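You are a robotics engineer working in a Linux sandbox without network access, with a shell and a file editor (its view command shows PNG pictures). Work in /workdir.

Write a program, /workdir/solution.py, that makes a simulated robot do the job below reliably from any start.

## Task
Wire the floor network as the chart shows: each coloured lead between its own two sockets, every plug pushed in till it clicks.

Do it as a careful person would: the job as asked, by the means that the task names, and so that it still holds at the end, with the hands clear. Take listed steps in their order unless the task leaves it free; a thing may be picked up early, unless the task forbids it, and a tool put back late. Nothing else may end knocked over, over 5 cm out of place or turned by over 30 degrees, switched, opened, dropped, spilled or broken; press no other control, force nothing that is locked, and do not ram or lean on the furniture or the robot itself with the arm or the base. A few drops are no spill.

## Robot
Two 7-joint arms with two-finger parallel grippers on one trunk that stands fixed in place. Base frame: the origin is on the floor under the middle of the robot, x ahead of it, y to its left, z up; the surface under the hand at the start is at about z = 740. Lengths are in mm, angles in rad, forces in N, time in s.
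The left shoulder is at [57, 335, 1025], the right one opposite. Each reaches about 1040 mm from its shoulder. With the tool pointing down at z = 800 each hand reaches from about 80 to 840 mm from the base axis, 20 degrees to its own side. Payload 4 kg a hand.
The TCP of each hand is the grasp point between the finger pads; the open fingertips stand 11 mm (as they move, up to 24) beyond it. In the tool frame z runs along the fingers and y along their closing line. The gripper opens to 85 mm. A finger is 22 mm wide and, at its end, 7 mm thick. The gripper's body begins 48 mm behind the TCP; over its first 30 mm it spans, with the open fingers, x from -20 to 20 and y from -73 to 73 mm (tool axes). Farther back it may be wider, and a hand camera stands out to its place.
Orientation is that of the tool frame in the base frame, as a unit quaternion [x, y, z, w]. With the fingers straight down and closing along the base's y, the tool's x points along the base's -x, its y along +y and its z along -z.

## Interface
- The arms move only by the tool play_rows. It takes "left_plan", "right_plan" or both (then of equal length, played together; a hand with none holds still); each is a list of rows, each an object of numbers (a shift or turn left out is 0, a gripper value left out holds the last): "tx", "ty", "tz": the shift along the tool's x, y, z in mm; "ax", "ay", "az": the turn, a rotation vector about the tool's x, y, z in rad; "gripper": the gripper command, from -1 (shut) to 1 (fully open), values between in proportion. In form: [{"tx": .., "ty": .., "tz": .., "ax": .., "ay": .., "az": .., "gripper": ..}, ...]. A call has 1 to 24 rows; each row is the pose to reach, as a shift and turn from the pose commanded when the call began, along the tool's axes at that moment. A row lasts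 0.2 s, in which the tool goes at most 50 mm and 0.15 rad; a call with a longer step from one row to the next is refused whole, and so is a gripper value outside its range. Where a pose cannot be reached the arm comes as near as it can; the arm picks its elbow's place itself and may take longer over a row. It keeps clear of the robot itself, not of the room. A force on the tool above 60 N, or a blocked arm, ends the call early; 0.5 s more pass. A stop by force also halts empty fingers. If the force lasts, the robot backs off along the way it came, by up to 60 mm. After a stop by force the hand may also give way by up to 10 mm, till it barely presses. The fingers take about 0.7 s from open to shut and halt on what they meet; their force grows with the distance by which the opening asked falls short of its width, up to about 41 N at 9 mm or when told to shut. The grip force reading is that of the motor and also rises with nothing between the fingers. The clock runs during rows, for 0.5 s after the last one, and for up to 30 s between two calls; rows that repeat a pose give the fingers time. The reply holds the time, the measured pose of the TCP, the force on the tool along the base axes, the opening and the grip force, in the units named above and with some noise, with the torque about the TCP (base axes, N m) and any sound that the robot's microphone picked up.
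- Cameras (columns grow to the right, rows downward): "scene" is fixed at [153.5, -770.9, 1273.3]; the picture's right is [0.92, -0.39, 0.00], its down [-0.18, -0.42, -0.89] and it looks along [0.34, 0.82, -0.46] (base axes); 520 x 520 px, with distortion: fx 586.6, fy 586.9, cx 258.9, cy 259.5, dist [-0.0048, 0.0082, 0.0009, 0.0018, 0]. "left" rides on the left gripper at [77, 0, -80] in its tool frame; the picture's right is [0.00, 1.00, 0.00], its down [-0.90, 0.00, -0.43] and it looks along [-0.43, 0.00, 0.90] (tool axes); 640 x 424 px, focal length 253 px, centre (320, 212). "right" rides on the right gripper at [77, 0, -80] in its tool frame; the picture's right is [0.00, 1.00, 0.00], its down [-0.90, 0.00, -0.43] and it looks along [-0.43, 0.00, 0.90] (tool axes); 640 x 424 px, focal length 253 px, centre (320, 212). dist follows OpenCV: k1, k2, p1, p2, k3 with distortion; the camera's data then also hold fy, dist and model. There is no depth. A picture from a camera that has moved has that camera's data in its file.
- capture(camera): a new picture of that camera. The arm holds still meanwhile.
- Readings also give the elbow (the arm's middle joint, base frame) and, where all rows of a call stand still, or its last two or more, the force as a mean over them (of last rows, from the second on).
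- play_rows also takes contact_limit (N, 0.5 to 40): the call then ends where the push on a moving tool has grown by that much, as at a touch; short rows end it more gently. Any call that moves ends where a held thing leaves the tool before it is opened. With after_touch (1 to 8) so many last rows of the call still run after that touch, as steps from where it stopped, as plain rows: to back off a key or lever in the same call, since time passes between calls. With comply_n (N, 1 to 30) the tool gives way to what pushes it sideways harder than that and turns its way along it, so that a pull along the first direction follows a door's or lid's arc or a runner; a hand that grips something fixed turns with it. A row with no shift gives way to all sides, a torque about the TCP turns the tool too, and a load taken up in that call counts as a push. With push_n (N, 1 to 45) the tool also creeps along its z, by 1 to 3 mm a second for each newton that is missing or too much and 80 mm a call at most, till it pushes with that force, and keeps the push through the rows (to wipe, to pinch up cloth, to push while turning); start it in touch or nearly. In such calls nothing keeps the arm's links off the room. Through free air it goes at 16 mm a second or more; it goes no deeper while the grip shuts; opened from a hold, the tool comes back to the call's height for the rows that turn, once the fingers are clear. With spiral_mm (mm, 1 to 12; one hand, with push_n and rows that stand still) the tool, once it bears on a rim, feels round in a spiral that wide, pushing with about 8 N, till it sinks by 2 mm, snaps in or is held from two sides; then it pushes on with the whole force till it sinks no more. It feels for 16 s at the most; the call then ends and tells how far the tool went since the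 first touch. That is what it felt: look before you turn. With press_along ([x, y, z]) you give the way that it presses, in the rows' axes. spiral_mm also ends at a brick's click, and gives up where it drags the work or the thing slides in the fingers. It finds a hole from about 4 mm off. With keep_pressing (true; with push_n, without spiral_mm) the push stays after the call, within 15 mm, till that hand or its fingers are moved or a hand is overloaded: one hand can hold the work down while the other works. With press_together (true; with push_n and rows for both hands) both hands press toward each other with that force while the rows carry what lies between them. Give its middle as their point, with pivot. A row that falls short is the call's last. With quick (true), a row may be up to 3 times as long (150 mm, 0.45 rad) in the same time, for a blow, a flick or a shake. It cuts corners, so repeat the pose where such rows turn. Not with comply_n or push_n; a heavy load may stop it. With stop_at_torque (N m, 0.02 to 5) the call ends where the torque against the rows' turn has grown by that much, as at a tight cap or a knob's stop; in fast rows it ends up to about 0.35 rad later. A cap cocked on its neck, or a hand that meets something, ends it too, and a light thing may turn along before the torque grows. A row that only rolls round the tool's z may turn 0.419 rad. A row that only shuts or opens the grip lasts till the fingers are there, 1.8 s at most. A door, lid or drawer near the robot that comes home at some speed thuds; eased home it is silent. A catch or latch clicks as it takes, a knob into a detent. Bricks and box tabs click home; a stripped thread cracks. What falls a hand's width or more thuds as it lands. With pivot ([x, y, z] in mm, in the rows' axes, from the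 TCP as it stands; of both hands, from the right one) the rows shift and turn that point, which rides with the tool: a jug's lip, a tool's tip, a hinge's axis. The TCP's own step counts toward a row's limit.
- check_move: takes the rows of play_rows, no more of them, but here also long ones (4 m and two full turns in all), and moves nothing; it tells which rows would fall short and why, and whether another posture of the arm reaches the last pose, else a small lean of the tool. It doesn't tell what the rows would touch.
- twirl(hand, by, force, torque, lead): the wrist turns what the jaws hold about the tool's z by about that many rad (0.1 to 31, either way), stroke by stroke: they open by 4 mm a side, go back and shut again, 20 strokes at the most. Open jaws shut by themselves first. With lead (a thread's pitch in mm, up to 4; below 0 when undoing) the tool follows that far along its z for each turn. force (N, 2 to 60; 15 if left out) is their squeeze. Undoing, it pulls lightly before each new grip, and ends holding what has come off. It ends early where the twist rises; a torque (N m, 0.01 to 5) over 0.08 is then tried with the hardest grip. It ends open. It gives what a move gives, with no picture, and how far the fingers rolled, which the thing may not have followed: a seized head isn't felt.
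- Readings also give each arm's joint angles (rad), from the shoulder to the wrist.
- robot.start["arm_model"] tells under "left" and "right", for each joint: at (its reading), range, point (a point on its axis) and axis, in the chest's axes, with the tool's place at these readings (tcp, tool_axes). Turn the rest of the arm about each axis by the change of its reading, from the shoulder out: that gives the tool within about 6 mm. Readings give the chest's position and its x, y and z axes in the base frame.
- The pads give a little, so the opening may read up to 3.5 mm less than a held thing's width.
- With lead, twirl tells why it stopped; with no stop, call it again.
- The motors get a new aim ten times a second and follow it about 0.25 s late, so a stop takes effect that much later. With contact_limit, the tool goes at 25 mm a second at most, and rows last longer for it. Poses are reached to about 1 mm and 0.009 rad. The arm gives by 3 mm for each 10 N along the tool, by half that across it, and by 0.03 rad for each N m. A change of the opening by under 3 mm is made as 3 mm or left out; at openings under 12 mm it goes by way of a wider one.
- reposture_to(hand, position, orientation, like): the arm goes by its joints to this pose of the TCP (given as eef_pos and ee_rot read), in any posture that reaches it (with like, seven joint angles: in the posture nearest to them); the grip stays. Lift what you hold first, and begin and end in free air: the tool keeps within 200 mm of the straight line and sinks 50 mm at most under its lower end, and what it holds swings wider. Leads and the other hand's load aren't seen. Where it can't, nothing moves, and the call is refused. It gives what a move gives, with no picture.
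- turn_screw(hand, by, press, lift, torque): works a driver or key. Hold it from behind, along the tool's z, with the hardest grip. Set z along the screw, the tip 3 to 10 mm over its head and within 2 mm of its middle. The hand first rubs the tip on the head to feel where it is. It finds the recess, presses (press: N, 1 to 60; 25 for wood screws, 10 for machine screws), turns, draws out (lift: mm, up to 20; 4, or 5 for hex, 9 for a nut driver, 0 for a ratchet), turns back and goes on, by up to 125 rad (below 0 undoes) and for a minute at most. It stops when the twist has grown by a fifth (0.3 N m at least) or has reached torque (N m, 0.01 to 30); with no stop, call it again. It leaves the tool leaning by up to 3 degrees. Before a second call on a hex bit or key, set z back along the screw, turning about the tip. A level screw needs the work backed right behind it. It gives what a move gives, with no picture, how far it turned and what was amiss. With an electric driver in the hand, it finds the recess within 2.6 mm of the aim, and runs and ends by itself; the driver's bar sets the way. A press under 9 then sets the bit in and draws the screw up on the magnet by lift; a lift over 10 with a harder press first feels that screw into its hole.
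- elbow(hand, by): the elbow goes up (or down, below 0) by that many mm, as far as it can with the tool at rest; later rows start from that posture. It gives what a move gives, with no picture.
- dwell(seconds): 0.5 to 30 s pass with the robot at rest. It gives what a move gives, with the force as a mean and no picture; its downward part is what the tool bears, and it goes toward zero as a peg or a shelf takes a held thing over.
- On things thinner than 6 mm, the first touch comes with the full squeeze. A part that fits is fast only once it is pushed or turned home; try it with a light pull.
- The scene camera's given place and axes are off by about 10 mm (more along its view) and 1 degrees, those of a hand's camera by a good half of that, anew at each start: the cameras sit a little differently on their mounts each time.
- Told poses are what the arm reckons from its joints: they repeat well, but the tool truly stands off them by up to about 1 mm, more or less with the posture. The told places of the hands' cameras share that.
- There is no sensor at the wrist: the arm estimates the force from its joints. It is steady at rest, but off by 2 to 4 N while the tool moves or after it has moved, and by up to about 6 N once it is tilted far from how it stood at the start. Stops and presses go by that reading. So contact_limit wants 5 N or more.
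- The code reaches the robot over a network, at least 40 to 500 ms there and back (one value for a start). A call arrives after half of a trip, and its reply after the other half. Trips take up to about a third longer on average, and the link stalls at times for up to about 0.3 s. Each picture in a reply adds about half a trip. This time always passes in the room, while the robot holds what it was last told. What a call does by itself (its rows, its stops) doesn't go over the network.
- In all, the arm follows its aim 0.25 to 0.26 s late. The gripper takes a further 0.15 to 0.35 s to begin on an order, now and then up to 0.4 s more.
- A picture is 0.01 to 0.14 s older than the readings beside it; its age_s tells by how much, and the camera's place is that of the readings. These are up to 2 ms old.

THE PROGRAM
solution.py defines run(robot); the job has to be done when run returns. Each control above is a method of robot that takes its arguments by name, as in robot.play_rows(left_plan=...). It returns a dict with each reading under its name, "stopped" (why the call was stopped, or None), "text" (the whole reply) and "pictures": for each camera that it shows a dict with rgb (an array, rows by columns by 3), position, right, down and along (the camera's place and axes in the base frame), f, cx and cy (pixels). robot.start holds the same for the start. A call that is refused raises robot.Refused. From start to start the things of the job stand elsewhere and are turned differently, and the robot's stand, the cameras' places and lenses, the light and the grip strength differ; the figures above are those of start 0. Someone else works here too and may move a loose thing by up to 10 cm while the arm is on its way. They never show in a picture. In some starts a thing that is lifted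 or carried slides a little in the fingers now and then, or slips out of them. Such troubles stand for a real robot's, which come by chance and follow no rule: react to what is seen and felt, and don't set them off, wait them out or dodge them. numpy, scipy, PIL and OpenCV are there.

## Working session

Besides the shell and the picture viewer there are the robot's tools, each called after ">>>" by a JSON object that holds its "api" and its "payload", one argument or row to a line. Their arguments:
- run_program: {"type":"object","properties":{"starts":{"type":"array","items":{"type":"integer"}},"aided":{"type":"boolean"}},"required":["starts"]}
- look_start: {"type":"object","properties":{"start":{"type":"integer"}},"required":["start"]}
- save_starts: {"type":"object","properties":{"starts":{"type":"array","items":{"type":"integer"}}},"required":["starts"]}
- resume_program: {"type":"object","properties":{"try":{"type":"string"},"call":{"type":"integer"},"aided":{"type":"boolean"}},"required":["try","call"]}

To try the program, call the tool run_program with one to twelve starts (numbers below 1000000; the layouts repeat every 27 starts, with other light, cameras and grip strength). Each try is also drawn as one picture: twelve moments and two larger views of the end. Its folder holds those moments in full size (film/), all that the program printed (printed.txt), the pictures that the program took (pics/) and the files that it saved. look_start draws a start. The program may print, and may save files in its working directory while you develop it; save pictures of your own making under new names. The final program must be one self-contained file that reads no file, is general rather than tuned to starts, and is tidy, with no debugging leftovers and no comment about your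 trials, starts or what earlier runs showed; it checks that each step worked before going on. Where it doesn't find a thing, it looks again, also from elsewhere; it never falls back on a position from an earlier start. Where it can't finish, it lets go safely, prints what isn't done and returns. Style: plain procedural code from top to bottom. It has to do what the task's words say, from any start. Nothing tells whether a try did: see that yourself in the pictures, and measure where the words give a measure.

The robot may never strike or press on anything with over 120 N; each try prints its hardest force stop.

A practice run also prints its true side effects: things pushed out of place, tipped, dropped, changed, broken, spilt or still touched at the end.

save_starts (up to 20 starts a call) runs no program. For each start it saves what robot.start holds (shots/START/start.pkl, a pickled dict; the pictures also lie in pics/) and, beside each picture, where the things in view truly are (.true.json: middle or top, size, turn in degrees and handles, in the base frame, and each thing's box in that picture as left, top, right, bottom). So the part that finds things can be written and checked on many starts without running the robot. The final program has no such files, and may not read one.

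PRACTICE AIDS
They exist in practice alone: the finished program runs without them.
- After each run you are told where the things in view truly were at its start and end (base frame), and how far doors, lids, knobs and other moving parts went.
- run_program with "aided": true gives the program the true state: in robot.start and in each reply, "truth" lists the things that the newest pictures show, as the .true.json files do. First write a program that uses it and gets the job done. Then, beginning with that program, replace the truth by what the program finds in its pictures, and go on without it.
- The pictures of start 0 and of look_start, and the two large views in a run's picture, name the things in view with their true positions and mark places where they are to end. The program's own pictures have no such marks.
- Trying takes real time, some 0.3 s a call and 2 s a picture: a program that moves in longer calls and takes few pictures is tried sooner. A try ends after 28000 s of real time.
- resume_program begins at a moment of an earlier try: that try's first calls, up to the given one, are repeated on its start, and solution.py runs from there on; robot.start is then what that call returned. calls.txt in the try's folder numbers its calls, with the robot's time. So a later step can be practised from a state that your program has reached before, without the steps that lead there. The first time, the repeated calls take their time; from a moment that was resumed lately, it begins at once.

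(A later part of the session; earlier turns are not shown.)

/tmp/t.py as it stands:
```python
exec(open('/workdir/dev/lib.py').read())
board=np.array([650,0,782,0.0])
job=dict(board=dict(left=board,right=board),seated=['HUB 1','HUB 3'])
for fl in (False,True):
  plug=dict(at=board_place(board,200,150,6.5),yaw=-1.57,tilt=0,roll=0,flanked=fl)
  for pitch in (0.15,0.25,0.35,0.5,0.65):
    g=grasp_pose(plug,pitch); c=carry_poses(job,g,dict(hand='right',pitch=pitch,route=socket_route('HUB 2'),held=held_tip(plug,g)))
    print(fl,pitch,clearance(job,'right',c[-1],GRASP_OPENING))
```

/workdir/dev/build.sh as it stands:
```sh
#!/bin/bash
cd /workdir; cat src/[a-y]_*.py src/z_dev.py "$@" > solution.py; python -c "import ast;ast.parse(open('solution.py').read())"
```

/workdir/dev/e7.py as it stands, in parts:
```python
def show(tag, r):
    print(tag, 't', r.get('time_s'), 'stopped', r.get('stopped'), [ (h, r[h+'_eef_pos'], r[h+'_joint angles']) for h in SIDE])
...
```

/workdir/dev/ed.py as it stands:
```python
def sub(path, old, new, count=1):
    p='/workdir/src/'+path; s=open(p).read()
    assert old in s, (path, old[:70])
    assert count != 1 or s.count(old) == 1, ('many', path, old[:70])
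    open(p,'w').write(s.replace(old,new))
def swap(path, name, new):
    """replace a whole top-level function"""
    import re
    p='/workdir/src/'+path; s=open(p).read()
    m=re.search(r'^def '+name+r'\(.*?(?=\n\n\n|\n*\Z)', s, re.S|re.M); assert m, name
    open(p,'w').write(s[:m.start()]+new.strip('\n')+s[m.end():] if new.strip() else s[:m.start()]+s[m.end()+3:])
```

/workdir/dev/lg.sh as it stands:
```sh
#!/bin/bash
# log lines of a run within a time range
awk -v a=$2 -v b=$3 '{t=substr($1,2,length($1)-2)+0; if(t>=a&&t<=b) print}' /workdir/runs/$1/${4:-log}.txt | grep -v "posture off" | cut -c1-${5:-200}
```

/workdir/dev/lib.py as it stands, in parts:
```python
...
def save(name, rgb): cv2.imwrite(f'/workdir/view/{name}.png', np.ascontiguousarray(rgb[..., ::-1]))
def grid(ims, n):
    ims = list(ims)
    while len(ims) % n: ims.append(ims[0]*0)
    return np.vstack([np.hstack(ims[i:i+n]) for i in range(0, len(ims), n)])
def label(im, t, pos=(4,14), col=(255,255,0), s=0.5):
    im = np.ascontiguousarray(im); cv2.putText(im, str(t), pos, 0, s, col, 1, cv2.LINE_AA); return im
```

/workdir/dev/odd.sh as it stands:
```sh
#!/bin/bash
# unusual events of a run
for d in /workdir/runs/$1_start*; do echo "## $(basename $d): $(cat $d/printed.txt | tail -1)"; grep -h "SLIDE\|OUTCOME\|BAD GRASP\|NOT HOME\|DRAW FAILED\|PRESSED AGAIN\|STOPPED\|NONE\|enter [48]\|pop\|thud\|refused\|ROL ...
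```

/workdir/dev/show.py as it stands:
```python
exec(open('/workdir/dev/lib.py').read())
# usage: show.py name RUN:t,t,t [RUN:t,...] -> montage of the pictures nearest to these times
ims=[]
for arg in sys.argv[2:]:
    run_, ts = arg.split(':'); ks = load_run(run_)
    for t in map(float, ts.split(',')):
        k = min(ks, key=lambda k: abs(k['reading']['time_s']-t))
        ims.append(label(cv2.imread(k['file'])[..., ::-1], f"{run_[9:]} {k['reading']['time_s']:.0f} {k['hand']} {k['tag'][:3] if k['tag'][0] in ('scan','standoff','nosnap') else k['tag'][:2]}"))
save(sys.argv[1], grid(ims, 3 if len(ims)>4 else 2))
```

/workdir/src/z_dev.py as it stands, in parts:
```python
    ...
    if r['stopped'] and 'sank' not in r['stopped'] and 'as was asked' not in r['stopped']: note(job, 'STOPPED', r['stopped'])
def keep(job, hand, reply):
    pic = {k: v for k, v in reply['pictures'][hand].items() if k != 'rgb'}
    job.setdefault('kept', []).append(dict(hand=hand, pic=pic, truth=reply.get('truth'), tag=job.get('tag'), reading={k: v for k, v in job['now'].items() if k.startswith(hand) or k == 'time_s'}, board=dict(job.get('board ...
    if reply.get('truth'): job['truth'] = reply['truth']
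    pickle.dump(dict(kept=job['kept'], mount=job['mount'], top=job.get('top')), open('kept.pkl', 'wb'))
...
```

>>> {"api": "run_program", "payload": {
  "starts": [27,28,29,30,31,32,33,34,35,36,37,38],
  "aided": true
}}

```text
start 27: the program did not end by itself; ended at 468 s after 192 calls; force stops 0; side effects: none; picture: runs/021_start27/film.png
truly, at the start (base frame, mm): red lead middle [363.0, 169.0, 743.0]; red plug middle [346.0, 436.0, 747.0], turned 4.0 degrees; red plug middle [371.0, -98.0, 747.0], turned 179.0 degrees; green lead middle [402.0, -46.0, 743.0]; green plug middle [385.0, 222.0, 747.0], turned 2.0 degrees; green plug middle [405.0, -313.0, 747.0], turned 179.0 degrees; yellow lead middle [523.0, -58.0, 743.0]; yellow plug middle [529.0, 209.0, 747.0], turned -1.0 degrees; yellow plug middle [517.0, -326.0, 747.0], turned 179.0 degrees; blue lead middle [460.0, 66.0, 743.0]; blue plug middle [416.0, 330.0, 747.0], turned 9.0 degrees; blue plug middle [504.0, -198.0, 747.0], turned -171.0 degrees; white lead middle [498.0, 151.0, 743.0]; white plug middle [491.0, 419.0, 747.0], turned 1.0 degrees; white plug middle [505.0, -116.0, 747.0], turned -179.0 degrees; wiring chart middle [813.0, 288.0, 862.0], turned -86.0 degrees
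truly, at the end (base frame, mm): red lead middle [415.0, 186.0, 753.0]; red plug middle [559.0, 376.0, 782.0], turned -85.0 degrees; red plug middle [373.0, -72.0, 747.0], turned 180.0 degrees; green lead middle [425.0, 159.0, 751.0]; green plug middle [562.0, 344.0, 782.0], turned -86.0 degrees; green plug middle [407.0, -99.0, 747.0], turned -174.0 degrees; yellow lead middle [524.0, -58.0, 743.0]; yellow plug middle [529.0, 209.0, 747.0], turned -1.0 degrees; yellow plug middle [517.0, -326.0, 747.0], turned 179.0 degrees; blue lead middle [468.0, 81.0, 751.0]; blue plug middle [566.0, 280.0, 782.0], turned -86.0 degrees; blue plug middle [499.0, -176.0, 747.0], turned -164.0 degrees; white lead middle [456.0, 86.0, 751.0]; white plug middle [569.0, 248.0, 782.0], turned -86.0 degrees; white plug middle [510.0, -156.0, 747.0], turned -167.0 degrees; separator leaflet middle [816.0, -135.0, 873.0], turned 94.0 degrees

start 28: the program did not end by itself; ended at 904 s after 364 calls; force stops 0; side effects: none; picture: runs/021_start28/film.png
truly, at the start (base frame, mm): red lead middle [484.0, 307.0, 743.0]; red plug middle [491.0, 574.0, 747.0], turned -1.0 degrees; red plug middle [479.0, 39.0, 747.0], turned 179.0 degrees; green lead middle [525.0, 84.0, 743.0]; green plug middle [492.0, 350.0, 747.0], turned 7.0 degrees; green plug middle [558.0, -181.0, 747.0], turned -173.0 degrees; yellow lead middle [601.0, 18.0, 743.0]; yellow plug middle [546.0, 280.0, 747.0], turned 12.0 degrees; yellow plug middle [656.0, -243.0, 747.0], turned -168.0 degrees; blue lead middle [682.0, 324.0, 743.0]; blue plug middle [661.0, 591.0, 747.0], turned 5.0 degrees; blue plug middle [703.0, 57.0, 747.0], turned -175.0 degrees; white lead middle [648.0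, 178.0, 743.0]; white plug middle [624.0, 445.0, 747.0], turned 5.0 degrees; white plug middle [671.0, -88.0, 747.0], turned -175.0 degrees
truly, at the end (base frame, mm): red lead middle [512.0, 267.0, 751.0]; red plug middle [680.0, 427.0, 782.0], turned -83.0 degrees; red plug middle [482.0, 18.0, 747.0], turned -171.0 degrees; green lead middle [560.0, 289.0, 762.0]; green plug middle [684.0, 395.0, 782.0], turned -83.0 degrees; green plug middle [705.0, 216.0, 782.0], turned -84.0 degrees; yellow lead middle [601.0, 18.0, 743.0]; yellow plug middle [555.0, 282.0, 747.0], turned 5.0 degrees; yellow plug middle [656.0, -243.0, 747.0], turned -168.0 degrees; blue lead middle [573.0, 203.0, 760.0]; blue plug middle [691.0, 332.0, 782.0], turned -83.0 degrees; blue plug middle [716.0, 120.0, 782.0], turned -83.0 degrees; white lead middle [566.0, 220.0, 761.0]; white plug middle [695.0, 300.0, 782.0], turned -83.0 degrees; white plug middle [709.0, 184.0, 782.0], turned -83.0 degrees; separator leaflet middle [959.0, -71.0, 873.0], turned 97.0 degrees

start 29: the program ran to its end; ended at 1092 s after 437 calls; force stops 0; side effects: none; picture: runs/021_start29/film.png
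truly, at the start (base frame, mm): red lead middle [500.0, 353.0, 744.0]; red plug middle [446.0, 613.0, 747.0], turned 6.0 degrees; red plug middle [607.0, 111.0, 747.0], turned -148.0 degrees; green lead middle [504.0, 164.0, 743.0]; green plug middle [436.0, 423.0, 747.0], turned 13.0 degrees; green plug middle [559.0, -97.0, 747.0], turned -176.0 degrees; yellow lead middle [514.0, 109.0, 744.0]; yellow plug middle [527.0, 375.0, 747.0], turned 1.0 degrees; yellow plug middle [518.0, -157.0, 747.0], turned -169.0 degrees; blue lead middle [592.0, 139.0, 743.0]; blue plug middle [556.0, 405.0, 747.0], turned 8.0 degrees; blue plug middle [628.0, -126.0, 747.0], turned -172.0 degrees; white lead middle [643.0, 194.0, 743.0]; white plug middle [621.0, 460.0, 747.0], turned 5.0 degrees; white plug middle [664.0, -73.0, 747.0], turned -175.0 degrees
truly, at the end (base frame, mm): red lead middle [546.0, 307.0, 759.0]; red plug middle [645.0, 464.0, 782.0], turned -80.0 degrees; red plug middle [692.0, 191.0, 782.0], turned -81.0 degrees; green lead middle [535.0, 312.0, 759.0]; green plug middle [650.0, 432.0, 782.0], turned -79.0 degrees; green plug middle [681.0, 254.0, 782.0], turned -80.0 degrees; yellow lead middle [582.0, 27.0, 759.0]; yellow plug middle [709.0, 96.0, 782.0], turned -80.0 degrees; yellow plug middle [728.0, -11.0, 782.0], turned -80.0 degrees; blue lead middle [565.0, 211.0, 757.0]; blue plug middle [661.0, 369.0, 782.0], turned -78.0 degrees; blue plug middle [698.0, 159.0, 782.0], turned -80.0 degrees; white lead middle [607.0, 240.0, 756.0]; white plug middle [667.0, 337.0, 782.0], turned -79.0 degrees; white plug middle [687.0, 222.0, 782.0], turned -80.0 degrees
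All plugs have clicked home.

start 30: the program did not end by itself; ended at 893 s after 368 calls; force stops 0; side effects: none; picture: runs/021_start30/film.png
truly, at the start (base frame, mm): red lead middle [412.0, 95.0, 743.0]; red plug middle [483.0, 352.0, 747.0], turned -13.0 degrees; red plug middle [343.0, -164.0, 747.0], turned 165.0 degrees; green lead middle [402.0, -10.0, 743.0]; green plug middle [445.0, 255.0, 747.0], turned -6.0 degrees; green plug middle [357.0, -274.0, 747.0], turned 170.0 degrees; yellow lead middle [416.0, -117.0, 743.0]; yellow plug middle [499.0, 134.0, 747.0], turned -29.0 degrees; yellow plug middle [379.0, -381.0, 747.0], turned 175.0 degrees; blue lead middle [523.0, 86.0, 743.0]; blue plug middle [603.0, 341.0, 747.0], turned -17.0 degrees; blue plug middle [447.0, -171.0, 747.0], turned 163.0 degrees; white lead middle [522.0, -115.0, 743.0]; white plug middle [563.0, 150.0, 747.0], turned -10.0 degrees; white plug middle [483.0, -379.0, 747.0], turned 171.0 degrees; separator leaflet middle [767.0, -288.0, 873.0], turned 82.0 degrees
truly, at the end (base frame, mm): red lead middle [480.0, 148.0, 762.0]; red plug middle [624.0, 265.0, 782.0], turned -98.0 degrees; red plug middle [586.0, -9.0, 782.0], turned -98.0 degrees; green lead middle [477.0, 135.0, 764.0]; green plug middle [620.0, 233.0, 782.0], turned -98.0 degrees; green plug middle [595.0, 54.0, 782.0], turned -97.0 degrees; yellow lead middle [388.0, -93.0, 743.0]; yellow plug middle [424.0, 169.0, 747.0], turned -16.0 degrees; yellow plug middle [383.0, -360.0, 747.0], turned 178.0 degrees; blue lead middle [472.0, 83.0, 759.0]; blue plug middle [611.0, 170.0, 782.0], turned -98.0 degrees; blue plug middle [582.0, -41.0, 782.0], turned -98.0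 degrees; white lead middle [464.0, 65.0, 761.0]; white plug middle [607.0, 138.0, 782.0], turned -98.0 degrees; white plug middle [590.0, 22.0, 782.0], turned -98.0 degrees; separator leaflet middle [767.0, -288.0, 873.0], turned 82.0 degrees

start 31: the program ran to its end; ended at 1111 s after 478 calls; force stops 0; side effects: none; picture: runs/021_start31/film.png
truly, at the start (base frame, mm): red lead middle [461.0, 251.0, 743.0]; red plug middle [481.0, 518.0, 747.0], turned -4.0 degrees; red plug middle [444.0, -16.0, 747.0], turned 179.0 degrees; green lead middle [556.0, -139.0, 743.0]; green plug middle [485.0, 118.0, 747.0], turned 9.0 degrees; green plug middle [651.0, -389.0, 747.0], turned -159.0 degrees; yellow lead middle [586.0, -59.0, 743.0]; yellow plug middle [556.0, 206.0, 747.0], turned 3.0 degrees; yellow plug middle [600.0, -323.0, 747.0], turned 170.0 degrees; blue lead middle [581.0, 138.0, 744.0]; blue plug middle [573.0, 405.0, 747.0], turned 0.0 degrees; blue plug middle [578.0, -129.0, 747.0], turned 174.0 degrees; white lead middle [678.0, -66.0, 743.0]; white plug middle [616.0, 194.0, 747.0], turned 13.0 degrees; white plug middle [740.0, -326.0, 747.0], turned -166.0 degrees; wiring chart middle [853.0, 234.0, 862.0], turned -82.0 degrees
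truly, at the end (base frame, mm): red lead middle [527.0, 147.0, 761.0]; red plug middle [631.0, 300.0, 782.0], turned -82.0 degrees; red plug middle [672.0, 26.0, 782.0], turned -82.0 degrees; green lead middle [534.0, 124.0, 760.0]; green plug middle [636.0, 268.0, 782.0], turned -80.0 degrees; green plug middle [662.0, 89.0, 782.0], turned -80.0 degrees; yellow lead middle [557.0, -123.0, 759.0]; yellow plug middle [686.0, -69.0, 782.0], turned -82.0 degrees; yellow plug middle [702.0, -177.0, 782.0], turned -81.0 degrees; blue lead middle [531.0, 87.0, 759.0]; blue plug middle [645.0, 205.0, 782.0], turned -82.0 degrees; blue plug middle [676.0, -6.0, 782.0], turned -81.0 degrees; white lead middle [542.0, 62.0, 754.0]; white plug middle [650.0, 173.0, 782.0], turned -81.0 degrees; white plug middle [667.0, 57.0, 782.0], turned -81.0 degrees
All plugs have clicked home.

start 32: the simulator could not run this start; take another

start 33: the program did not end by itself; ended at 201 s after 140 calls; force stops 0; side effects: net red lead a is still touched; picture: runs/021_start33/film.png
truly, at the start (base frame, mm): red lead middle [408.0, 133.0, 743.0]; red plug middle [465.0, 394.0, 747.0], turned -12.0 degrees; red plug middle [361.0, -130.0, 747.0], turned 170.0 degrees; green lead middle [437.0, 41.0, 744.0]; green plug middle [415.0, 306.0, 747.0], turned 6.0 degrees; green plug middle [422.0, -224.0, 747.0], turned 168.0 degrees; yellow lead middle [419.0, 66.0, 744.0]; yellow plug middle [473.0, 327.0, 747.0], turned -10.0 degrees; yellow plug middle [375.0, -197.0, 747.0], turned 176.0 degrees; blue lead middle [579.0, 149.0, 743.0]; blue plug middle [585.0, 416.0, 747.0], turned -1.0 degrees; blue plug middle [574.0, -118.0, 747.0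], turned 179.0 degrees; white lead middle [540.0, 5.0, 743.0]; white plug middle [535.0, 273.0, 747.0], turned 1.0 degrees; white plug middle [545.0, -262.0, 747.0], turned -179.0 degrees; separator leaflet middle [821.0, -231.0, 873.0], turned 88.0 degrees
truly, at the end (base frame, mm): red lead middle [433.0, 135.0, 751.0]; red plug middle [591.0, 307.0, 781.0], turned -91.0 degrees; red plug middle [363.0, -117.0, 747.0], turned 170.0 degrees; green lead middle [477.0, 88.0, 755.0]; green plug middle [620.0, 273.0, 782.0], turned -92.0 degrees; green plug middle [425.0, -169.0, 747.0], turned 176.0 degrees; yellow lead middle [438.0, 64.0, 744.0]; yellow plug middle [473.0, 328.0, 747.0], turned -4.0 degrees; yellow plug middle [374.0, -195.0, 747.0], turned 163.0 degrees; blue lead middle [522.0, 53.0, 750.0]; blue plug middle [618.0, 209.0, 781.0], turned -92.0 degrees; blue plug middle [589.0, -188.0, 747.0], turned -162.0 degrees; white lead middle [518.0, -6.0, 751.0]; white plug middle [617.0, 177.0, 781.0], turned -92.0 degrees; white plug middle [546.0, -262.0, 747.0], turned -176.0 degrees; wiring chart middle [836.0, 250.0, 862.0], turned -88.0 degrees

start 34: the program did not end by itself; ended at 543 s after 223 calls; force stops 0; side effects: none; picture: runs/021_start34/film.png
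truly, at the start (base frame, mm): red lead middle [373.0, 337.0, 743.0]; red plug middle [361.0, 604.0, 747.0], turned 2.0 degrees; red plug middle [386.0, 70.0, 747.0], turned -178.0 degrees; green lead middle [412.0, 227.0, 744.0]; green plug middle [324.0, 473.0, 747.0], turned 34.0 degrees; green plug middle [442.0, -37.0, 747.0], turned -175.0 degrees; yellow lead middle [555.0, -16.0, 743.0]; yellow plug middle [552.0, 250.0, 747.0], turned 9.0 degrees; yellow plug middle [562.0, -282.0, 747.0], turned -174.0 degrees; blue lead middle [519.0, 286.0, 744.0]; blue plug middle [513.0, 554.0, 747.0], turned 2.0 degrees; blue plug middle [505.0, 20.0, 747.0], turned 169.0 degrees; white lead middle [541.0, 76.0, 744.0]; white plug middle [483.0, 336.0, 747.0], turned 12.0 degrees; white plug middle [597.0, -184.0, 747.0], turned -169.0 degrees; wiring chart middle [777.0, 443.0, 862.0], turned -70.0 degrees
truly, at the end (base frame, mm): red lead middle [391.0, 283.0, 751.0]; red plug middle [540.0, 457.0, 782.0], turned -78.0 degrees; red plug middle [393.0, 34.0, 747.0], turned -164.0 degrees; green lead middle [434.0, 309.0, 761.0]; green plug middle [547.0, 426.0, 782.0], turned -78.0 degrees; green plug middle [585.0, 249.0, 782.0], turned -78.0 degrees; yellow lead middle [554.0, -16.0, 743.0]; yellow plug middle [552.0, 251.0, 747.0], turned 8.0 degrees; yellow plug middle [562.0, -282.0, 747.0], turned -174.0 degrees; blue lead middle [478.0, 211.0, 752.0]; blue plug middle [561.0, 363.0, 782.0], turned -78.0 degrees; blue plug middle [516.0, -30.0, 747.0], turned 175.0 degrees; white lead middle [522.0, 116.0, 752.0]; white plug middle [567.0, 332.0, 782.0], turned -77.0 degrees; white plug middle [590.0, -137.0, 747.0], turned -164.0 degrees; separator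 leaflet middle [865.0, -13.0, 873.0], turned 102.0 degrees

start 35: the program did not end by itself; ended at 219 s after 145 calls; force stops 0; side effects: none; picture: runs/021_start35/film.png
truly, at the start (base frame, mm): red lead middle [351.0, 182.0, 743.0]; red plug middle [341.0, 450.0, 747.0], turned 2.0 degrees; red plug middle [362.0, -85.0, 747.0], turned -178.0 degrees; green lead middle [395.0, 66.0, 743.0]; green plug middle [384.0, 333.0, 747.0], turned 3.0 degrees; green plug middle [407.0, -202.0, 747.0], turned -178.0 degrees; yellow lead middle [466.0, -27.0, 743.0]; yellow plug middle [428.0, 235.0, 747.0], turned -3.0 degrees; yellow plug middle [538.0, -283.0, 747.0], turned -164.0 degrees; blue lead middle [513.0, 209.0, 743.0]; blue plug middle [451.0, 469.0, 747.0], turned 13.0 degrees; blue plug middle [575.0, -51.0, 747.0], turned -167.0 degrees; white lead middle [491.0, 97.0, 743.0]; white plug middle [493.0, 364.0, 747.0], turned -5.0 degrees; white plug middle [515.0, -169.0, 747.0], turned -170.0 degrees; wiring chart middle [765.0, 325.0, 862.0], turned -85.0 degrees
truly, at the end (base frame, mm): red lead middle [354.0, 150.0, 743.0]; red plug middle [362.0, 417.0, 747.0], turned -1.0 degrees; red plug middle [363.0, -117.0, 747.0], turned -177.0 degrees; green lead middle [420.0, 159.0, 752.0]; green plug middle [539.0, 359.0, 782.0], turned -81.0 degrees; green plug middle [404.0, -103.0, 747.0], turned -177.0 degrees; yellow lead middle [465.0, -27.0, 743.0]; yellow plug middle [428.0, 235.0, 747.0], turned -3.0 degrees; yellow plug middle [538.0, -284.0, 747.0], turned -162.0 degrees; blue lead middle [483.0, 115.0, 752.0]; blue plug middle [549.0, 296.0, 782.0], turned -81.0 degrees; blue plug middle [601.0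, -103.0, 747.0], turned -145.0 degrees; white lead middle [468.0, 72.0, 752.0]; white plug middle [555.0, 264.0, 782.0], turned -81.0 degrees; white plug middle [522.0, -179.0, 747.0], turned -168.0 degrees; wiring chart middle [765.0, 325.0, 862.0], turned -85.0 degrees

start 36: the program did not end by itself; ended at 675 s after 313 calls; force stops 0; side effects: none; picture: runs/021_start36/film.png
truly, at the start (base frame, mm): red lead middle [462.0, 269.0, 743.0]; red plug middle [440.0, 536.0, 747.0], turned 5.0 degrees; red plug middle [482.0, 3.0, 747.0], turned -175.0 degrees; green lead middle [451.0, 90.0, 743.0]; green plug middle [402.0, 352.0, 747.0], turned 11.0 degrees; green plug middle [500.0, -173.0, 747.0], turned -169.0 degrees; yellow lead middle [529.0, 31.0, 743.0]; yellow plug middle [486.0, 294.0, 747.0], turned 3.0 degrees; yellow plug middle [593.0, -229.0, 747.0], turned -166.0 degrees; blue lead middle [613.0, 311.0, 743.0]; blue plug middle [553.0, 571.0, 747.0], turned 13.0 degrees; blue plug middle [674.0, 50.0, 747.0], turned -167.0 degrees; white lead middle [614.0, 140.0, 743.0]; white plug middle [551.0, 399.0, 747.0], turned 19.0 degrees; white plug middle [648.0, -125.0, 747.0], turned -175.0 degrees
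truly, at the end (base frame, mm): red lead middle [515.0, 299.0, 762.0]; red plug middle [605.0, 463.0, 782.0], turned -77.0 degrees; red plug middle [668.0, 193.0, 782.0], turned -76.0 degrees; green lead middle [501.0, 313.0, 761.0]; green plug middle [612.0, 432.0, 782.0], turned -77.0 degrees; green plug middle [653.0, 255.0, 782.0], turned -76.0 degrees; yellow lead middle [562.0, 36.0, 743.0]; yellow plug middle [497.0, 293.0, 747.0], turned 14.0 degrees; yellow plug middle [593.0, -227.0, 747.0], turned -173.0 degrees; blue lead middle [576.0, 191.0, 750.0]; blue plug middle [627.0, 369.0, 782.0], turned -77.0 degrees; blue plug middle [711.0, -19.0, 747.0], turned -139.0 degrees; white lead middle [518.0, 238.0, 759.0]; white plug middle [634.0, 338.0, 782.0], turned -76.0 degrees; white plug middle [661.0, 224.0, 782.0], turned -77.0 degrees; separator leaflet middle [938.0, -1.0, 873.0], turned 103.0 degrees

start 37: the program ran to its end; ended at 1057 s after 464 calls; force stops 0; side effects: none; picture: runs/021_start37/film.png
truly, at the start (base frame, mm): red lead middle [313.0, 272.0, 743.0]; red plug middle [271.0, 536.0, 747.0], turned 9.0 degrees; red plug middle [355.0, 8.0, 747.0], turned -171.0 degrees; green lead middle [465.0, 162.0, 744.0]; green plug middle [353.0, 405.0, 747.0], turned 24.0 degrees; green plug middle [586.0, -76.0, 747.0], turned -152.0 degrees; yellow lead middle [459.0, -78.0, 743.0]; yellow plug middle [425.0, 187.0, 747.0], turned 9.0 degrees; yellow plug middle [508.0, -340.0, 747.0], turned -165.0 degrees; blue lead middle [491.0, 213.0, 744.0]; blue plug middle [481.0, 480.0, 747.0], turned 1.0 degrees; blue plug middle [491.0, -54.0, 747.0], turned 178.0 degrees; white lead middle [540.0, 27.0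, 743.0]; white plug middle [524.0, 294.0, 747.0], turned 4.0 degrees; white plug middle [536.0, -239.0, 747.0], turned -180.0 degrees; wiring chart middle [764.0, 363.0, 862.0], turned -78.0 degrees
truly, at the end (base frame, mm): red lead middle [437.0, 238.0, 763.0]; red plug middle [540.0, 391.0, 782.0], turned -81.0 degrees; red plug middle [581.0, 118.0, 782.0], turned -82.0 degrees; green lead middle [433.0, 231.0, 760.0]; green plug middle [545.0, 360.0, 782.0], turned -81.0 degrees; green plug middle [572.0, 181.0, 782.0], turned -81.0 degrees; yellow lead middle [467.0, -44.0, 760.0]; yellow plug middle [596.0, 23.0, 782.0], turned -81.0 degrees; yellow plug middle [612.0, -85.0, 782.0], turned -82.0 degrees; blue lead middle [440.0, 175.0, 761.0]; blue plug middle [554.0, 297.0, 782.0], turned -81.0 degrees; blue plug middle [586.0, 86.0, 782.0], turned -82.0 degrees; white lead middle [455.0, 149.0, 758.0]; white plug middle [559.0, 265.0, 782.0], turned -81.0 degrees; white plug middle [576.0, 149.0, 782.0], turned -82.0 degrees; wiring chart middle [764.0, 363.0, 862.0], turned -78.0 degrees
All plugs have clicked home.

start 38: the program did not end by itself; ended at 355 s after 204 calls; force stops 0; side effects: none; picture: runs/021_start38/film.png
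truly, at the start (base frame, mm): red lead middle [523.0, 262.0, 743.0]; red plug middle [484.0, 526.0, 747.0], turned 8.0 degrees; red plug middle [563.0, -3.0, 747.0], turned -171.0 degrees; green lead middle [455.0, 36.0, 743.0]; green plug middle [419.0, 301.0, 747.0], turned 8.0 degrees; green plug middle [491.0, -229.0, 747.0], turned -172.0 degrees; yellow lead middle [526.0, -49.0, 743.0]; yellow plug middle [473.0, 213.0, 747.0], turned 11.0 degrees; yellow plug middle [578.0, -311.0, 747.0], turned -169.0 degrees; blue lead middle [567.0, 165.0, 743.0]; blue plug middle [526.0, 429.0, 747.0], turned 5.0 degrees; blue plug middle [626.0, -96.0, 747.0], turned -163.0 degrees; white lead middle [608.0, 22.0, 743.0]; white plug middle [604.0, 290.0, 747.0], turned 1.0 degrees; white plug middle [611.0, -246.0, 747.0], turned -179.0 degrees; separator leaflet middle [882.0, -212.0, 873.0], turned 93.0 degrees
truly, at the end (base frame, mm): red lead middle [516.0, 209.0, 751.0]; red plug middle [638.0, 304.0, 782.0], turned -87.0 degrees; red plug middle [532.0, -22.0, 747.0], turned -176.0 degrees; green lead middle [510.0, 175.0, 759.0]; green plug middle [640.0, 272.0, 782.0], turned -87.0 degrees; green plug middle [649.0, 92.0, 782.0], turned -87.0 degrees; yellow lead middle [525.0, -49.0, 743.0]; yellow plug middle [472.0, 213.0, 747.0], turned 12.0 degrees; yellow plug middle [578.0, -311.0, 747.0], turned -169.0 degrees; blue lead middle [549.0, 69.0, 753.0]; blue plug middle [643.0, 208.0, 782.0], turned -87.0 degrees; blue plug middle [643.0, -156.0, 747.0], turned -147.0 degrees; white lead middle [572.0, -3.0, 754.0]; white plug middle [644.0, 176.0, 782.0], turned -87.0 degrees; white plug middle [622.0, -248.0, 747.0], turned 178.0 degrees; separator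 leaflet middle [882.0, -212.0, 873.0], turned 93.0 degrees
```

```bash
cd /workdir; free -m; cat /sys/fs/cgroup/memory.max /sys/fs/cgroup/memory.events /sys/fs/cgroup/memory.peak 2>/dev/null; df -h /workdir | tail -1; dmesg 2>/dev/null | tail -5; for s in 27 28 33 35; do echo "## $s"; cat runs/021_start$s/printed.txt | tail -3; tail -2 runs/021_start$s/log.txt | cut -c1-150; tail -2 runs/021_start$s/calls.txt | cut -c1-150; ls -l --time-style=full-iso runs/021_start$s/log.txt; done; dev/odd.sh 021 70
```

```text
               total        used        free      shared  buff/cache   available
Mem:            3984         339        3491          13         384        3645
Swap:              0           0           0
/dev/vda        252G  7.8G   74G  10% /
## 27
[454] === green -1 [215.0, 200.0, 7.0] crowd 0.0 1.55 ['right', 0.5, False, 0.75, 0.25]
[461] posture off 0.3
191 466.8 s play_rows
192 467.3 s capture
-rw-r--r-- 1 agent agent 3684 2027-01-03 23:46:54.899356061 +0000 runs/021_start27/log.txt
## 28
[878] eased [-1.6, -13.8, -0.9] F [-4.0, -1.0, 2.0] w 14.5
[891] posture off 0.02
363 903.1 s play_rows
364 903.9 s capture
-rw-r--r-- 1 agent agent 6405 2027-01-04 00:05:28.279396754 +0000 runs/021_start28/log.txt
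## 33
[194] short by 0.8 flanked False gold [-0.0, 0.22, 0.01]
[196] grasped w 14.3 tip err [0.1, -0.0, -0.4] tilt 0
139 200.7 s play_rows
140 200.9 s capture
-rw-r--r-- 1 agent agent 2897 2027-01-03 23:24:53.199307754 +0000 runs/021_start33/log.txt
## 35
[198] touched at 1.05
[211] posture off 0.19
144 218.4 s play_rows
145 218.5 s capture
-rw-r--r-- 1 agent agent 2601 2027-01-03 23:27:49.667420288 +0000 runs/021_start35/log.txt
## 021_start27: 
[102] enter 4 [1.2, -8.2, 1.5] F [-0.0, 1.0, -2.0] w 14.4|[167] enter 4 [0.8, -8.5, 1.7] F [-2.0, 0.0, -1.0] w 14.4|[282] SLIDE ([-281.0, 221.0, 28.0], [-246.0, 201.0, 28.0])|
## 021_start28: 
[65] SLIDE ([-229.0, 66.0, 28.0], [-230.0, 131.0, 28.0])|[197] SLIDE ([-149.0, 202.0, 28.0], [-149.0, 162.0, 28.0])|[660] enter 4 [-2.0, -6.5, -0.5] F [-0.0, -2.0, -1.0] w 14.5|[690] scan red NONE 380.0|[712] scan red NONE -130.0|[731] scan red NONE -380.0|[752] SLIDE ([180.0, 45.0, 28.0], [163.0, 81.0, 28.0])|[872] enter 4 [-1.8, -8.4, -0.9] F [-1.0, -0.0, -0.0] w 14.5|
## 021_start29: All plugs have clicked home.
[57] SLIDE ([-204.0, 39.0, 28.0], [-207.0, 78.0, 28.0])|[135] enter 4 [1.7, -5.6, -1.8] F [-0.0, -1.0, -1.0] w 14.4|[195] enter 4 [1.5, -14.1, -0.2] F [0.0, 0.0, -2.0] w 14.4|[441] enter 4 [1.7, -9.6, -0.7] F [-4.0, -4.0, -10.0] w 14.4|
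## 021_start30: 
[45] SLIDE ([-81.0, 57.0, 28.0], [-115.0, 113.0, 28.0])|[483] STOPPED stopped in row 8 (right hand): the arm was blocked (hand|[526] NOT HOME True|[531] ROLL 0 [[249.44, 210.0, 50.0, -1.83, 0.0], [249.44, 210.0, 50.0,|
## 021_start31: All plugs have clicked home.
[40] SLIDE ([-102.0, 38.0, 28.0], [-208.0, 113.0, 28.0])|[423] SLIDE ([270.0, 29.0, 28.0], [229.0, 80.0, 28.0])|[690] SLIDE ([52.0, 92.0, 28.0], [1.0, 172.0, 28.0])|[753] SLIDE ([53.0, 111.0, 28.0], [16.0, 164.0, 28.0])|
## 021_start32: 

## 021_start33: 

## 021_start34: 
[106] SLIDE ([-305.0, 26.0, 28.0], [-332.0, 56.0, 28.0])|
## 021_start35: 
[76] enter 4 [1.0, -8.4, 2.7] F [0.0, -0.0, -1.0] w 14.5|[187] SLIDE ([-294.0, 198.0, 28.0], [-257.0, 182.0, 28.0])|
## 021_start36: 
[88] enter 4 [2.6, -7.2, -0.9] F [2.0, -0.0, 0.0] w 14.4|[139] enter 4 [2.4, -7.8, -0.8] F [2.0, 1.0, 1.0] w 14.4|[196] enter 4 [2.6, -8.6, -1.4] F [-0.0, -1.0, 2.0] w 14.4|[259] enter 4 [2.7, -9.3, -0.8] F [-0.0, -0.0, 2.0] w 14.4|[283] SLIDE ([132.0, 246.0, 28.0], [151.0, 153.0, 28.0])|[352] SLIDE ([176.0, 172.0, 28.0], [141.0, 192.0, 28.0])|
## 021_start37: All plugs have clicked home.
[58] SLIDE ([-109.0, 45.0, 28.0], [-114.0, 109.0, 28.0])|[252] SLIDE ([-387.0, 256.0, 28.0], [-388.0, 216.0, 28.0])|[394] SLIDE ([181.0, 59.0, 28.0], [159.0, 92.0, 28.0])|[604] SLIDE ([82.0, 256.0, 28.0], [66.0, 127.0, 28.0])|
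## 021_start38: 
[39] SLIDE ([-191.0, 49.0, 28.0], [-212.0, 83.0, 28.0])|
```

```bash
cd /workdir && cat > /tmp/e.py <<'EOF'
exec(open('/workdir/dev/ed.py').read())
sub('z_dev.py', "tag=job.get('tag'),", "tag=slim(job.get('tag')),")
sub('z_dev.py', "def keep(", """def slim(tag):
    return tuple({k: v for k, v in x.items() if k != 'scan'} if isinstance(x, dict) else x for x in tag) if isinstance(tag, tuple) else tag
def keep(""")
import pickle,glob,os
def slim(tag):
    return tuple({k: v for k, v in x.items() if k != 'scan'} if isinstance(x, dict) else x for x in tag) if isinstance(tag, tuple) else tag
for f in glob.glob('/workdir/runs/021*/kept.pkl'):
    try: d=pickle.load(open(f,'rb'))
    except Exception as e: print(f,'bad'); os.remove(f); continue
    for k in d['kept']: k['tag']=slim(k['tag'])
    pickle.dump(d,open(f,'wb'))
EOF
python /tmp/e.py; dev/build.sh; python /tmp/t.py | cut -c1-40| tr '\n' '|'; echo; dev/lg.sh 021_start36 0 270 log 150 | grep "calib\|board\|enter\|press\|standoff\|grasped"; dev/lg.sh 021_start30 440 535 log 170
```

```text
/workdir/runs/021_start35/kept.pkl bad
/workdir/runs/021_start27/kept.pkl bad
/workdir/runs/021_start33/kept.pkl bad
/workdir/runs/021_start34/kept.pkl bad
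/workdir/runs/021_start36/kept.pkl bad
/workdir/runs/021_start32/kept.pkl bad
/workdir/runs/021_start28/kept.pkl bad
/workdir/runs/021_start38/kept.pkl bad
/workdir/runs/021_start30/kept.pkl bad
import 92 92 0.59|calib 157 113 2.82|rough 157 132 4.33|fine 157 132 4.42|colours 189 189 5.14|map 265 229 6.91|find 265 230 13.46|colours 265 249 14.23|map 343 277 15.99|find 343 277 19.82|colours 343 277 20.6|map 346 254 22.27|find 346 254 29.06|{'rgb': (dtype('uint8'), 814), 'c': (dty|
[35] calibrated left [-6.109, -8.676, 8.642, 0.006, -0.001, 0.007] 738.74 0.29
[35] calibrated right [6.203, 2.663, 0.465, 0.004, -0.004, -0.001] 740.42 0.36
[35] board [672.072, 228.739, 779.805, 0.24] 35 [np.float64(738.7352880147658), np.float64(740.4203304494567)] [671.589, 228.957, 779.789, 0.236] [673
[70] grasped w 14.8 tip err [1.0, -0.0, -2.5] tilt 0
[75] standoff w 14.8 tip err [-1.1, 0.0, -2.6] tilt 0
[79] enter 0 [0.2, -1.2, -1.0] F [-13.0, -2.0, 6.0] w 14.4
[88] enter 4 [2.6, -7.2, -0.9] F [2.0, -0.0, 0.0] w 14.4
[91] press 26 [0. 0.] [2.4, -13.9, -1.3] F [-27.0, -2.0, 12.0] w 14.4
[123] grasped w 14.4 tip err [1.5, 0.0, -2.7] tilt 0
[128] standoff w 14.4 tip err [-0.8, 0.0, -2.5] tilt 0
[132] enter 0 [-0.9, -1.1, -0.7] F [-12.0, -0.0, 3.0] w 14.4
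[139] enter 4 [2.4, -7.8, -0.8] F [2.0, 1.0, 1.0] w 14.4
[142] press 26 [0. 0.] [2.6, -14.0, -1.1] F [-27.0, -3.0, 10.0] w 14.4
[174] grasped w 14.4 tip err [1.2, 0.0, -2.8] tilt 0
[179] standoff w 14.4 tip err [-1.9, 0.0, -2.1] tilt 0
[182] enter 0 [0.2, -0.8, -0.8] F [-12.0, -2.0, 2.0] w 14.4
[196] enter 4 [2.6, -8.6, -1.4] F [-0.0, -1.0, 2.0] w 14.4
[199] press 26 [0. 0.] [2.8, -13.9, -1.6] F [-26.0, -6.0, 10.0] w 14.4
[239] grasped w 14.4 tip err [-0.2, 0.0, -2.2] tilt 0
[245] standoff w 14.4 tip err [-1.3, 0.0, -2.4] tilt 0
[250] enter 0 [-1.7, -1.1, -0.6] F [-12.0, -2.0, 3.0] w 14.4
[259] enter 4 [2.7, -9.3, -0.8] F [-0.0, -0.0, 2.0] w 14.4
[263] press 26 [0. 0.] [2.7, -14.0, -1.2] F [-24.0, -5.0, 10.0] w 14.4
[461] standoff w 14.4 tip err [4.3, 0.0, -2.4] tilt 0
[467] enter 0 [0.1, -13.5, -0.6] F [-11.0, -4.0, 1.0] w 14.4
[470] press 26 [0. 0.] [0.2, -15.9, -0.9] F [-27.0, -8.0, 5.0] w 14.4
[472] press 42 [0. 0.] [0.4, -15.9, -1.6] F [-39.0, -16.0, 12.0] w 14.4
[475] press 26 [0.   0.15] [0.2, -15.4, -4.2] F [-26.0, -7.0, 1.0] w 14.8
[477] press 42 [0.   0.15] [0.3, -15.4, -4.7] F [-39.0, -12.0, 3.0] w 14.4
[480] press 26 [ 0.   -0.15] [0.2, -15.9, -0.2] F [-35.0, -10.0, 14.0] w 14.4
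[483] STOPPED stopped in row 8 (right hand): the arm was blocked (hand on something outside); the commanded pose is now the measured one
[483] press 42 [ 0.   -0.15] [0.4, -15.4, -0.7] F [-4.0, -2.0, 2.0] w 14.4
[486] press 26 [0.12 0.  ] [-0.1, -15.8, -4.8] F [-25.0, -5.0, 4.0] w 15.2
[488] press 42 [0.12 0.  ] [-0.3, -15.3, -6.0] F [-40.0, -12.0, 8.0] w 15.2
[491] press 26 [-0.12  0.  ] [1.4, -15.5, -5.9] F [-29.0, -13.0, 5.0] w 15.6
[524] press 42 [-0.12  0.  ] [1.8, -15.2, -6.5] F [-40.0, -12.0, 7.0] w 15.6
[526] eased [1.5, -15.8, -5.9] F [-5.0, -5.0, 0.0] w 15.6
[526] NOT HOME True
[531] ROLL 0 [[249.44, 210.0, 50.0, -1.83, 0.0], [249.44, 210.0, 50.0, -1.83, 0.0], [249.44, 210.0, 16.0, -1.83, 0.0]]
```

```bash
cd /workdir && dev/lg.sh 021_start30 400 462 log 170; grep -h "grasped\|standoff" runs/021_start30/log.txt | cut -c1-60 | paste - - ; grep -l dist runs/021_start*/pics/00[0-2]_{left,right}.json 2>/dev/null | head; cat runs/021_start36/pics/000_left.json | head -c 600; echo; for d in runs/021_start* runs/018_start*; do echo $(basename $d) $(grep calibrated $d/log.txt | awk '{print $(NF-1), $NF}') z $(grep "\] board" $d/log.txt | awk '{print $5}') $(grep eased $d/log.txt | awk '{printf "%s%s ", $3, $5}' | tr -d '[' | tr ']' ' '); done
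```

```text
[400] scan green [224.0, 195.0, 7.0] -92 fit 0.91 0.91 err [-0.2, 0.3, -1.1, 0, 0]
[400] === green -1 [225.0, 196.0, 7.0] crowd 0.0 2.46 ['right', 0.5, False, 0.56, 0.25]
[418] close green [225.0, 195.0, 7.0] -92 fit 0.92 [0.93, 0.92, 0.6, 0.01, 0.0] err [0.4, 0.0, -1.1, 0, 0]
[423] short by 1.17 flanked False gold [0.03, 0.21, 0.02]
[426] grasped w 14.4 tip err [4.1, 0.0, -2.2] tilt 0
[461] standoff w 14.4 tip err [4.3, 0.0, -2.4] tilt 0
[102] grasped w 14.4 tip err [1.9, -0.0, -1.5] tilt 0	[107] standoff w 14.4 tip err [1.6, -0.0, -1.1] tilt 0
[153] grasped w 14.4 tip err [-0.1, 0.0, -1.3] tilt 0	[157] standoff w 14.4 tip err [0.1, 0.0, -1.6] tilt 0
[205] grasped w 14.4 tip err [1.2, -0.0, -0.5] tilt -2	[240] standoff w 14.4 tip err [-0.3, -0.0, -0.9] tilt -2
[360] grasped w 14.4 tip err [0.1, -0.0, -1.3] tilt 0	[366] standoff w 14.4 tip err [0.1, 0.0, -1.8] tilt 0
[426] grasped w 14.4 tip err [4.1, 0.0, -2.2] tilt 0	[461] standoff w 14.4 tip err [4.3, 0.0, -2.4] tilt 0
[602] grasped w 14.4 tip err [0.2, -0.0, -0.8] tilt -1	[608] standoff w 14.4 tip err [0.3, 0.0, -0.9] tilt -2
[694] grasped w 14.4 tip err [-0.7, 0.0, -1.0] tilt 0	[700] standoff w 14.4 tip err [-0.5, 0.0, -0.5] tilt 0
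[752] grasped w 14.4 tip err [0.8, 0.0, -1.4] tilt 0	[758] standoff w 14.4 tip err [0.2, 0.0, -2.4] tilt 0
[840] grasped w 14.4 tip err [-0.1, 0.0, -1.1] tilt 0	[845] standoff w 14.4 tip err [-0.1, 0.0, -0.9] tilt 0
{"position": [363.6, 319.9, 1194.8], "right": [-0.0016, 1.0, 0.0019], "down": [0.9023, 0.0005, 0.4311], "along": [0.4311, 0.0024, -0.9023], "f": 252.8, "cx": 320.0, "cy": 212.0, "age_s": 0.03}
021_start27 739.45 0.14 741.57 0.24 z 780.635, 1.3,2.0 0.8,1.7 0.8,-0.3 1.0,-0.5
021_start28 739.97 0.21 741.13 0.1 z 782.073, -0.8,-1.0 -0.7,-0.1 -0.8,-0.0 -0.8,-0.4 -1.7,-0.3 -1.6,-0.7 -1.6,-0.9
021_start29 740.4 0.22 740.59 0.1 z 781.857, 1.8,-1.6 1.5,-0.2 1.2,-1.4 1.4,-0.2 0.7,-0.9 0.8,-0.7 0.9,-0.2 0.8,-0.7 0.9,0.7 0.1,-0.6
021_start30 739.9 0.16 739.75 0.19 z 781.201, -0.3,-1.1 -0.2,-0.3 0.0,-2.0 -0.4,-0.5 1.5,-5.9 0.2,-0.5 0.3,-0.2 0.2,-0.2 0.4,-0.3
021_start31 740.28 0.16 741.03 0.15 z 782.69, -0.5,-1.2 -0.5,-0.3 -0.5,-0.4 -0.5,-0.2 -0.8,-2.5 -1.2,-0.4 -1.2,-0.1 -1.2,-0.7 -1.1,-0.3 -1.8,-0.7
021_start32 740.64 0.13 740.44 0.14 z 782.005, 0.9,-0.4 0.7,-0.5 1.0,-0.3 1.2,-0.5
021_start33 740.13 0.12 739.97 0.12 z 781.726, 1.0,0.2 1.1,-1.2 0.8,-0.8
021_start34 740.06 0.16 741.33 0.19 z 781.091, 0.7,-0.2 0.2,-0.6 0.6,-2.1 0.6,-0.1 -0.6,-0.2
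021_start35 740.52 0.2 740.2 0.1 z 781.32, 1.0,2.5 1.1,-0.5 1.3,-0.1
021_start36 738.74 0.29 740.42 0.36 z 779.805, 2.4,-1.1 2.6,-0.9 2.8,-1.5 2.7,-1.1 0.8,-0.1 0.6,0.6 0.7,-0.5
021_start37 740.01 0.07 739.69 0.09 z 781.571, 0.6,-0.6 0.1,-0.3 0.5,-0.4 1.0,-0.1 1.1,-0.3 1.1,-0.5 1.3,-0.5 1.1,-0.4 1.3,-0.4 0.3,-0.1
021_start38 738.21 0.21 740.41 0.09 z 781.874, 0.4,-1.0 0.7,-0.4 0.5,-0.2 0.3,-0.4 0.8,-0.2
018_start12 739.83 0.11 740.95 0.12 z 781.209, -0.3,-0.2 -0.3,-1.1 -0.4,0.1 -0.4,-0.5 -1.0,-0.7 -0.9,-0.9 -1.1,0.2 -1.0,-0.5 -0.5,-0.1 -1.6,-1.1
018_start13 740.56 0.14 739.76 0.12 z 781.676, 0.8,0.4 1.1,0.1 0.7,-0.1 0.6,-0.4 0.3,-7.3 0.2,-0.1 0.2,-0.1 -0.0,0.2 0.1,-0.0 -0.8,-0.0
018_start14 739.88 0.08 740.77 0.2 z 780.517, 0.4,-0.0 0.4,-0.2 0.4,-0.1 0.4,-0.2 -1.2,-0.8 -1.2,-0.6 -1.0,-0.2 -1.0,-0.4 -0.4,0.3 -1.3,-0.6
018_start15 740.01 0.11 740.04 0.11 z 781.915, 1.0,-0.4 0.7,-0.1 0.8,-0.4 0.9,-0.2 1.3,-0.3 1.3,-0.6 1.3,-0.1 0.0,-3.8 0.4,-0.4
018_start17 740.19 0.2 737.75 0.12 z 782.323, -0.6,0.2 -0.6,-0.2 -0.8,0.1 -0.9,0.0 -0.8,-0.0 -0.7,-0.2 -0.9,-0.3 -0.7,-0.2 -0.6,-0.4 -1.7,-0.0
018_start18 740.03 0.15 739.47 0.08 z 780.804, 1.3,0.2 0.8,-0.2 1.3,-0.5 1.2,-0.4 0.1,-0.3 0.9,0.1 0.9,0.0 1.0,0.2 0.2,-0.2 -0.2,-0.1
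018_start19 739.8 0.17 743.1 0.33 z 781.214, 1.2,0.4 0.9,-0.5 1.2,-1.5 1.3,-0.5 0.3,-0.5 0.3,-0.1 0.3,-0.2 0.2,-0.1 0.5,-0.2 -1.4,-0.5
018_start20 740.11 0.07 739.85 0.15 z 781.89, 0.7,-0.8 0.9,-0.1 0.8,-0.4 0.7,-0.4 -13.6,-8.2 1.1,-2.9 0.9,-0.3 1.6,-0.4 1.2,-0.9
018_start21 741.95 0.32 740.0 0.08 z 781.789, 1.4,-0.9 1.5,-0.2 1.6,-0.3 1.9,-0.5 1.5,0.1 0.6,-1.9 1.6,-0.2 0.7,-1.0 0.6,-0.1 -0.6,-0.0
018_start22 738.97 0.1 739.13 0.13 z 781.08, 0.0,-0.3 0.0,-0.6 0.0,-0.4 -0.1,-0.4 -0.1,-0.0 -0.1,-0.2 -0.2,-0.6 0.3,-2.4 -0.9,0.0
018_start23 740.16 0.23 740.88 0.12 z 782.117, -0.2,0.1 -0.2,-0.1 -0.2,0.0 0.1,0.2 0.1,-0.4 -0.0,-1.0 -0.0,-0.3 -0.2,-0.4 0.2,-0.2 -1.1,-0.4
018_start24 739.53 0.11 740.8 0.12 z 781.137, 0.7,-1.0 0.5,-0.4 0.6,-0.4 0.5,0.2 0.8,-0.2 0.9,0.0 0.9,-0.2 1.0,-0.2 -0.3,-0.3 0.1,-0.3
```

```bash
cd /workdir && dev/lg.sh 021_start28 655 760 log 150; ls runs/021_start28/pics | tail -3; cat > dev/showt.py <<'EOF'
exec(open('/workdir/dev/lib.py').read())
# like show.py, but by calls.txt only
ims=[]
for arg in sys.argv[2:]:
    run_, ts = arg.split(':')
    caps=[float(l.split()[1]) for l in open(f'/workdir/runs/{run_}/calls.txt') if 'capture' in l]
    fs = [f for f in sorted(glob.glob(f'/workdir/runs/{run_}/pics/*.png'), key=lambda f:int(os.path.basename(f).split('_')[0])) if not os.path.basename(f).startswith('000_')]
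    for t in map(float, ts.split(',')):
        i=int(np.argmin(np.abs(np.array(caps[:len(fs)])-t)))
        ims.append(label(cv2.imread(fs[i])[..., ::-1], f"{run_[9:]} {caps[i]:.0f} {os.path.basename(fs[i])}"))
save(sys.argv[1], grid(ims, 3 if len(ims)>4 else 2))
EOF
grep capture runs/021_start28/calls.txt | awk '$2>660 && $2<700' | tr '\n' '|'; python dev/showt.py a 021_start28:668,670,672,674
```

```text
[660] enter 4 [-2.0, -6.5, -0.5] F [-0.0, -2.0, -1.0] w 14.5
[664] HEARD snap
[664] press 26 [0. 0.] [-1.6, -12.9, -0.7] F [-26.0, 0.0, 7.0] w 14.5
[667] eased [-1.6, -12.9, -0.7] F [-3.0, -1.0, -1.0] w 14.5
[690] scan red NONE 380.0
[712] scan red NONE -130.0
[731] scan red NONE -380.0
[752] scan blue [219.0, 15.0, 7.0] -55 fit 0.91 0.91 err [1.5, 0.5, 0.1, -1, 0]
[752] === blue -1 [221.0, 16.0, 7.0] crowd 7.6 3.05 None
[752] SLIDE ([180.0, 45.0, 28.0], [163.0, 81.0, 28.0])
409_right.png
411_right.json
411_right.png
265 681.6 s capture|267 684.7 s capture|269 687.5 s capture|271 690.7 s capture|
```

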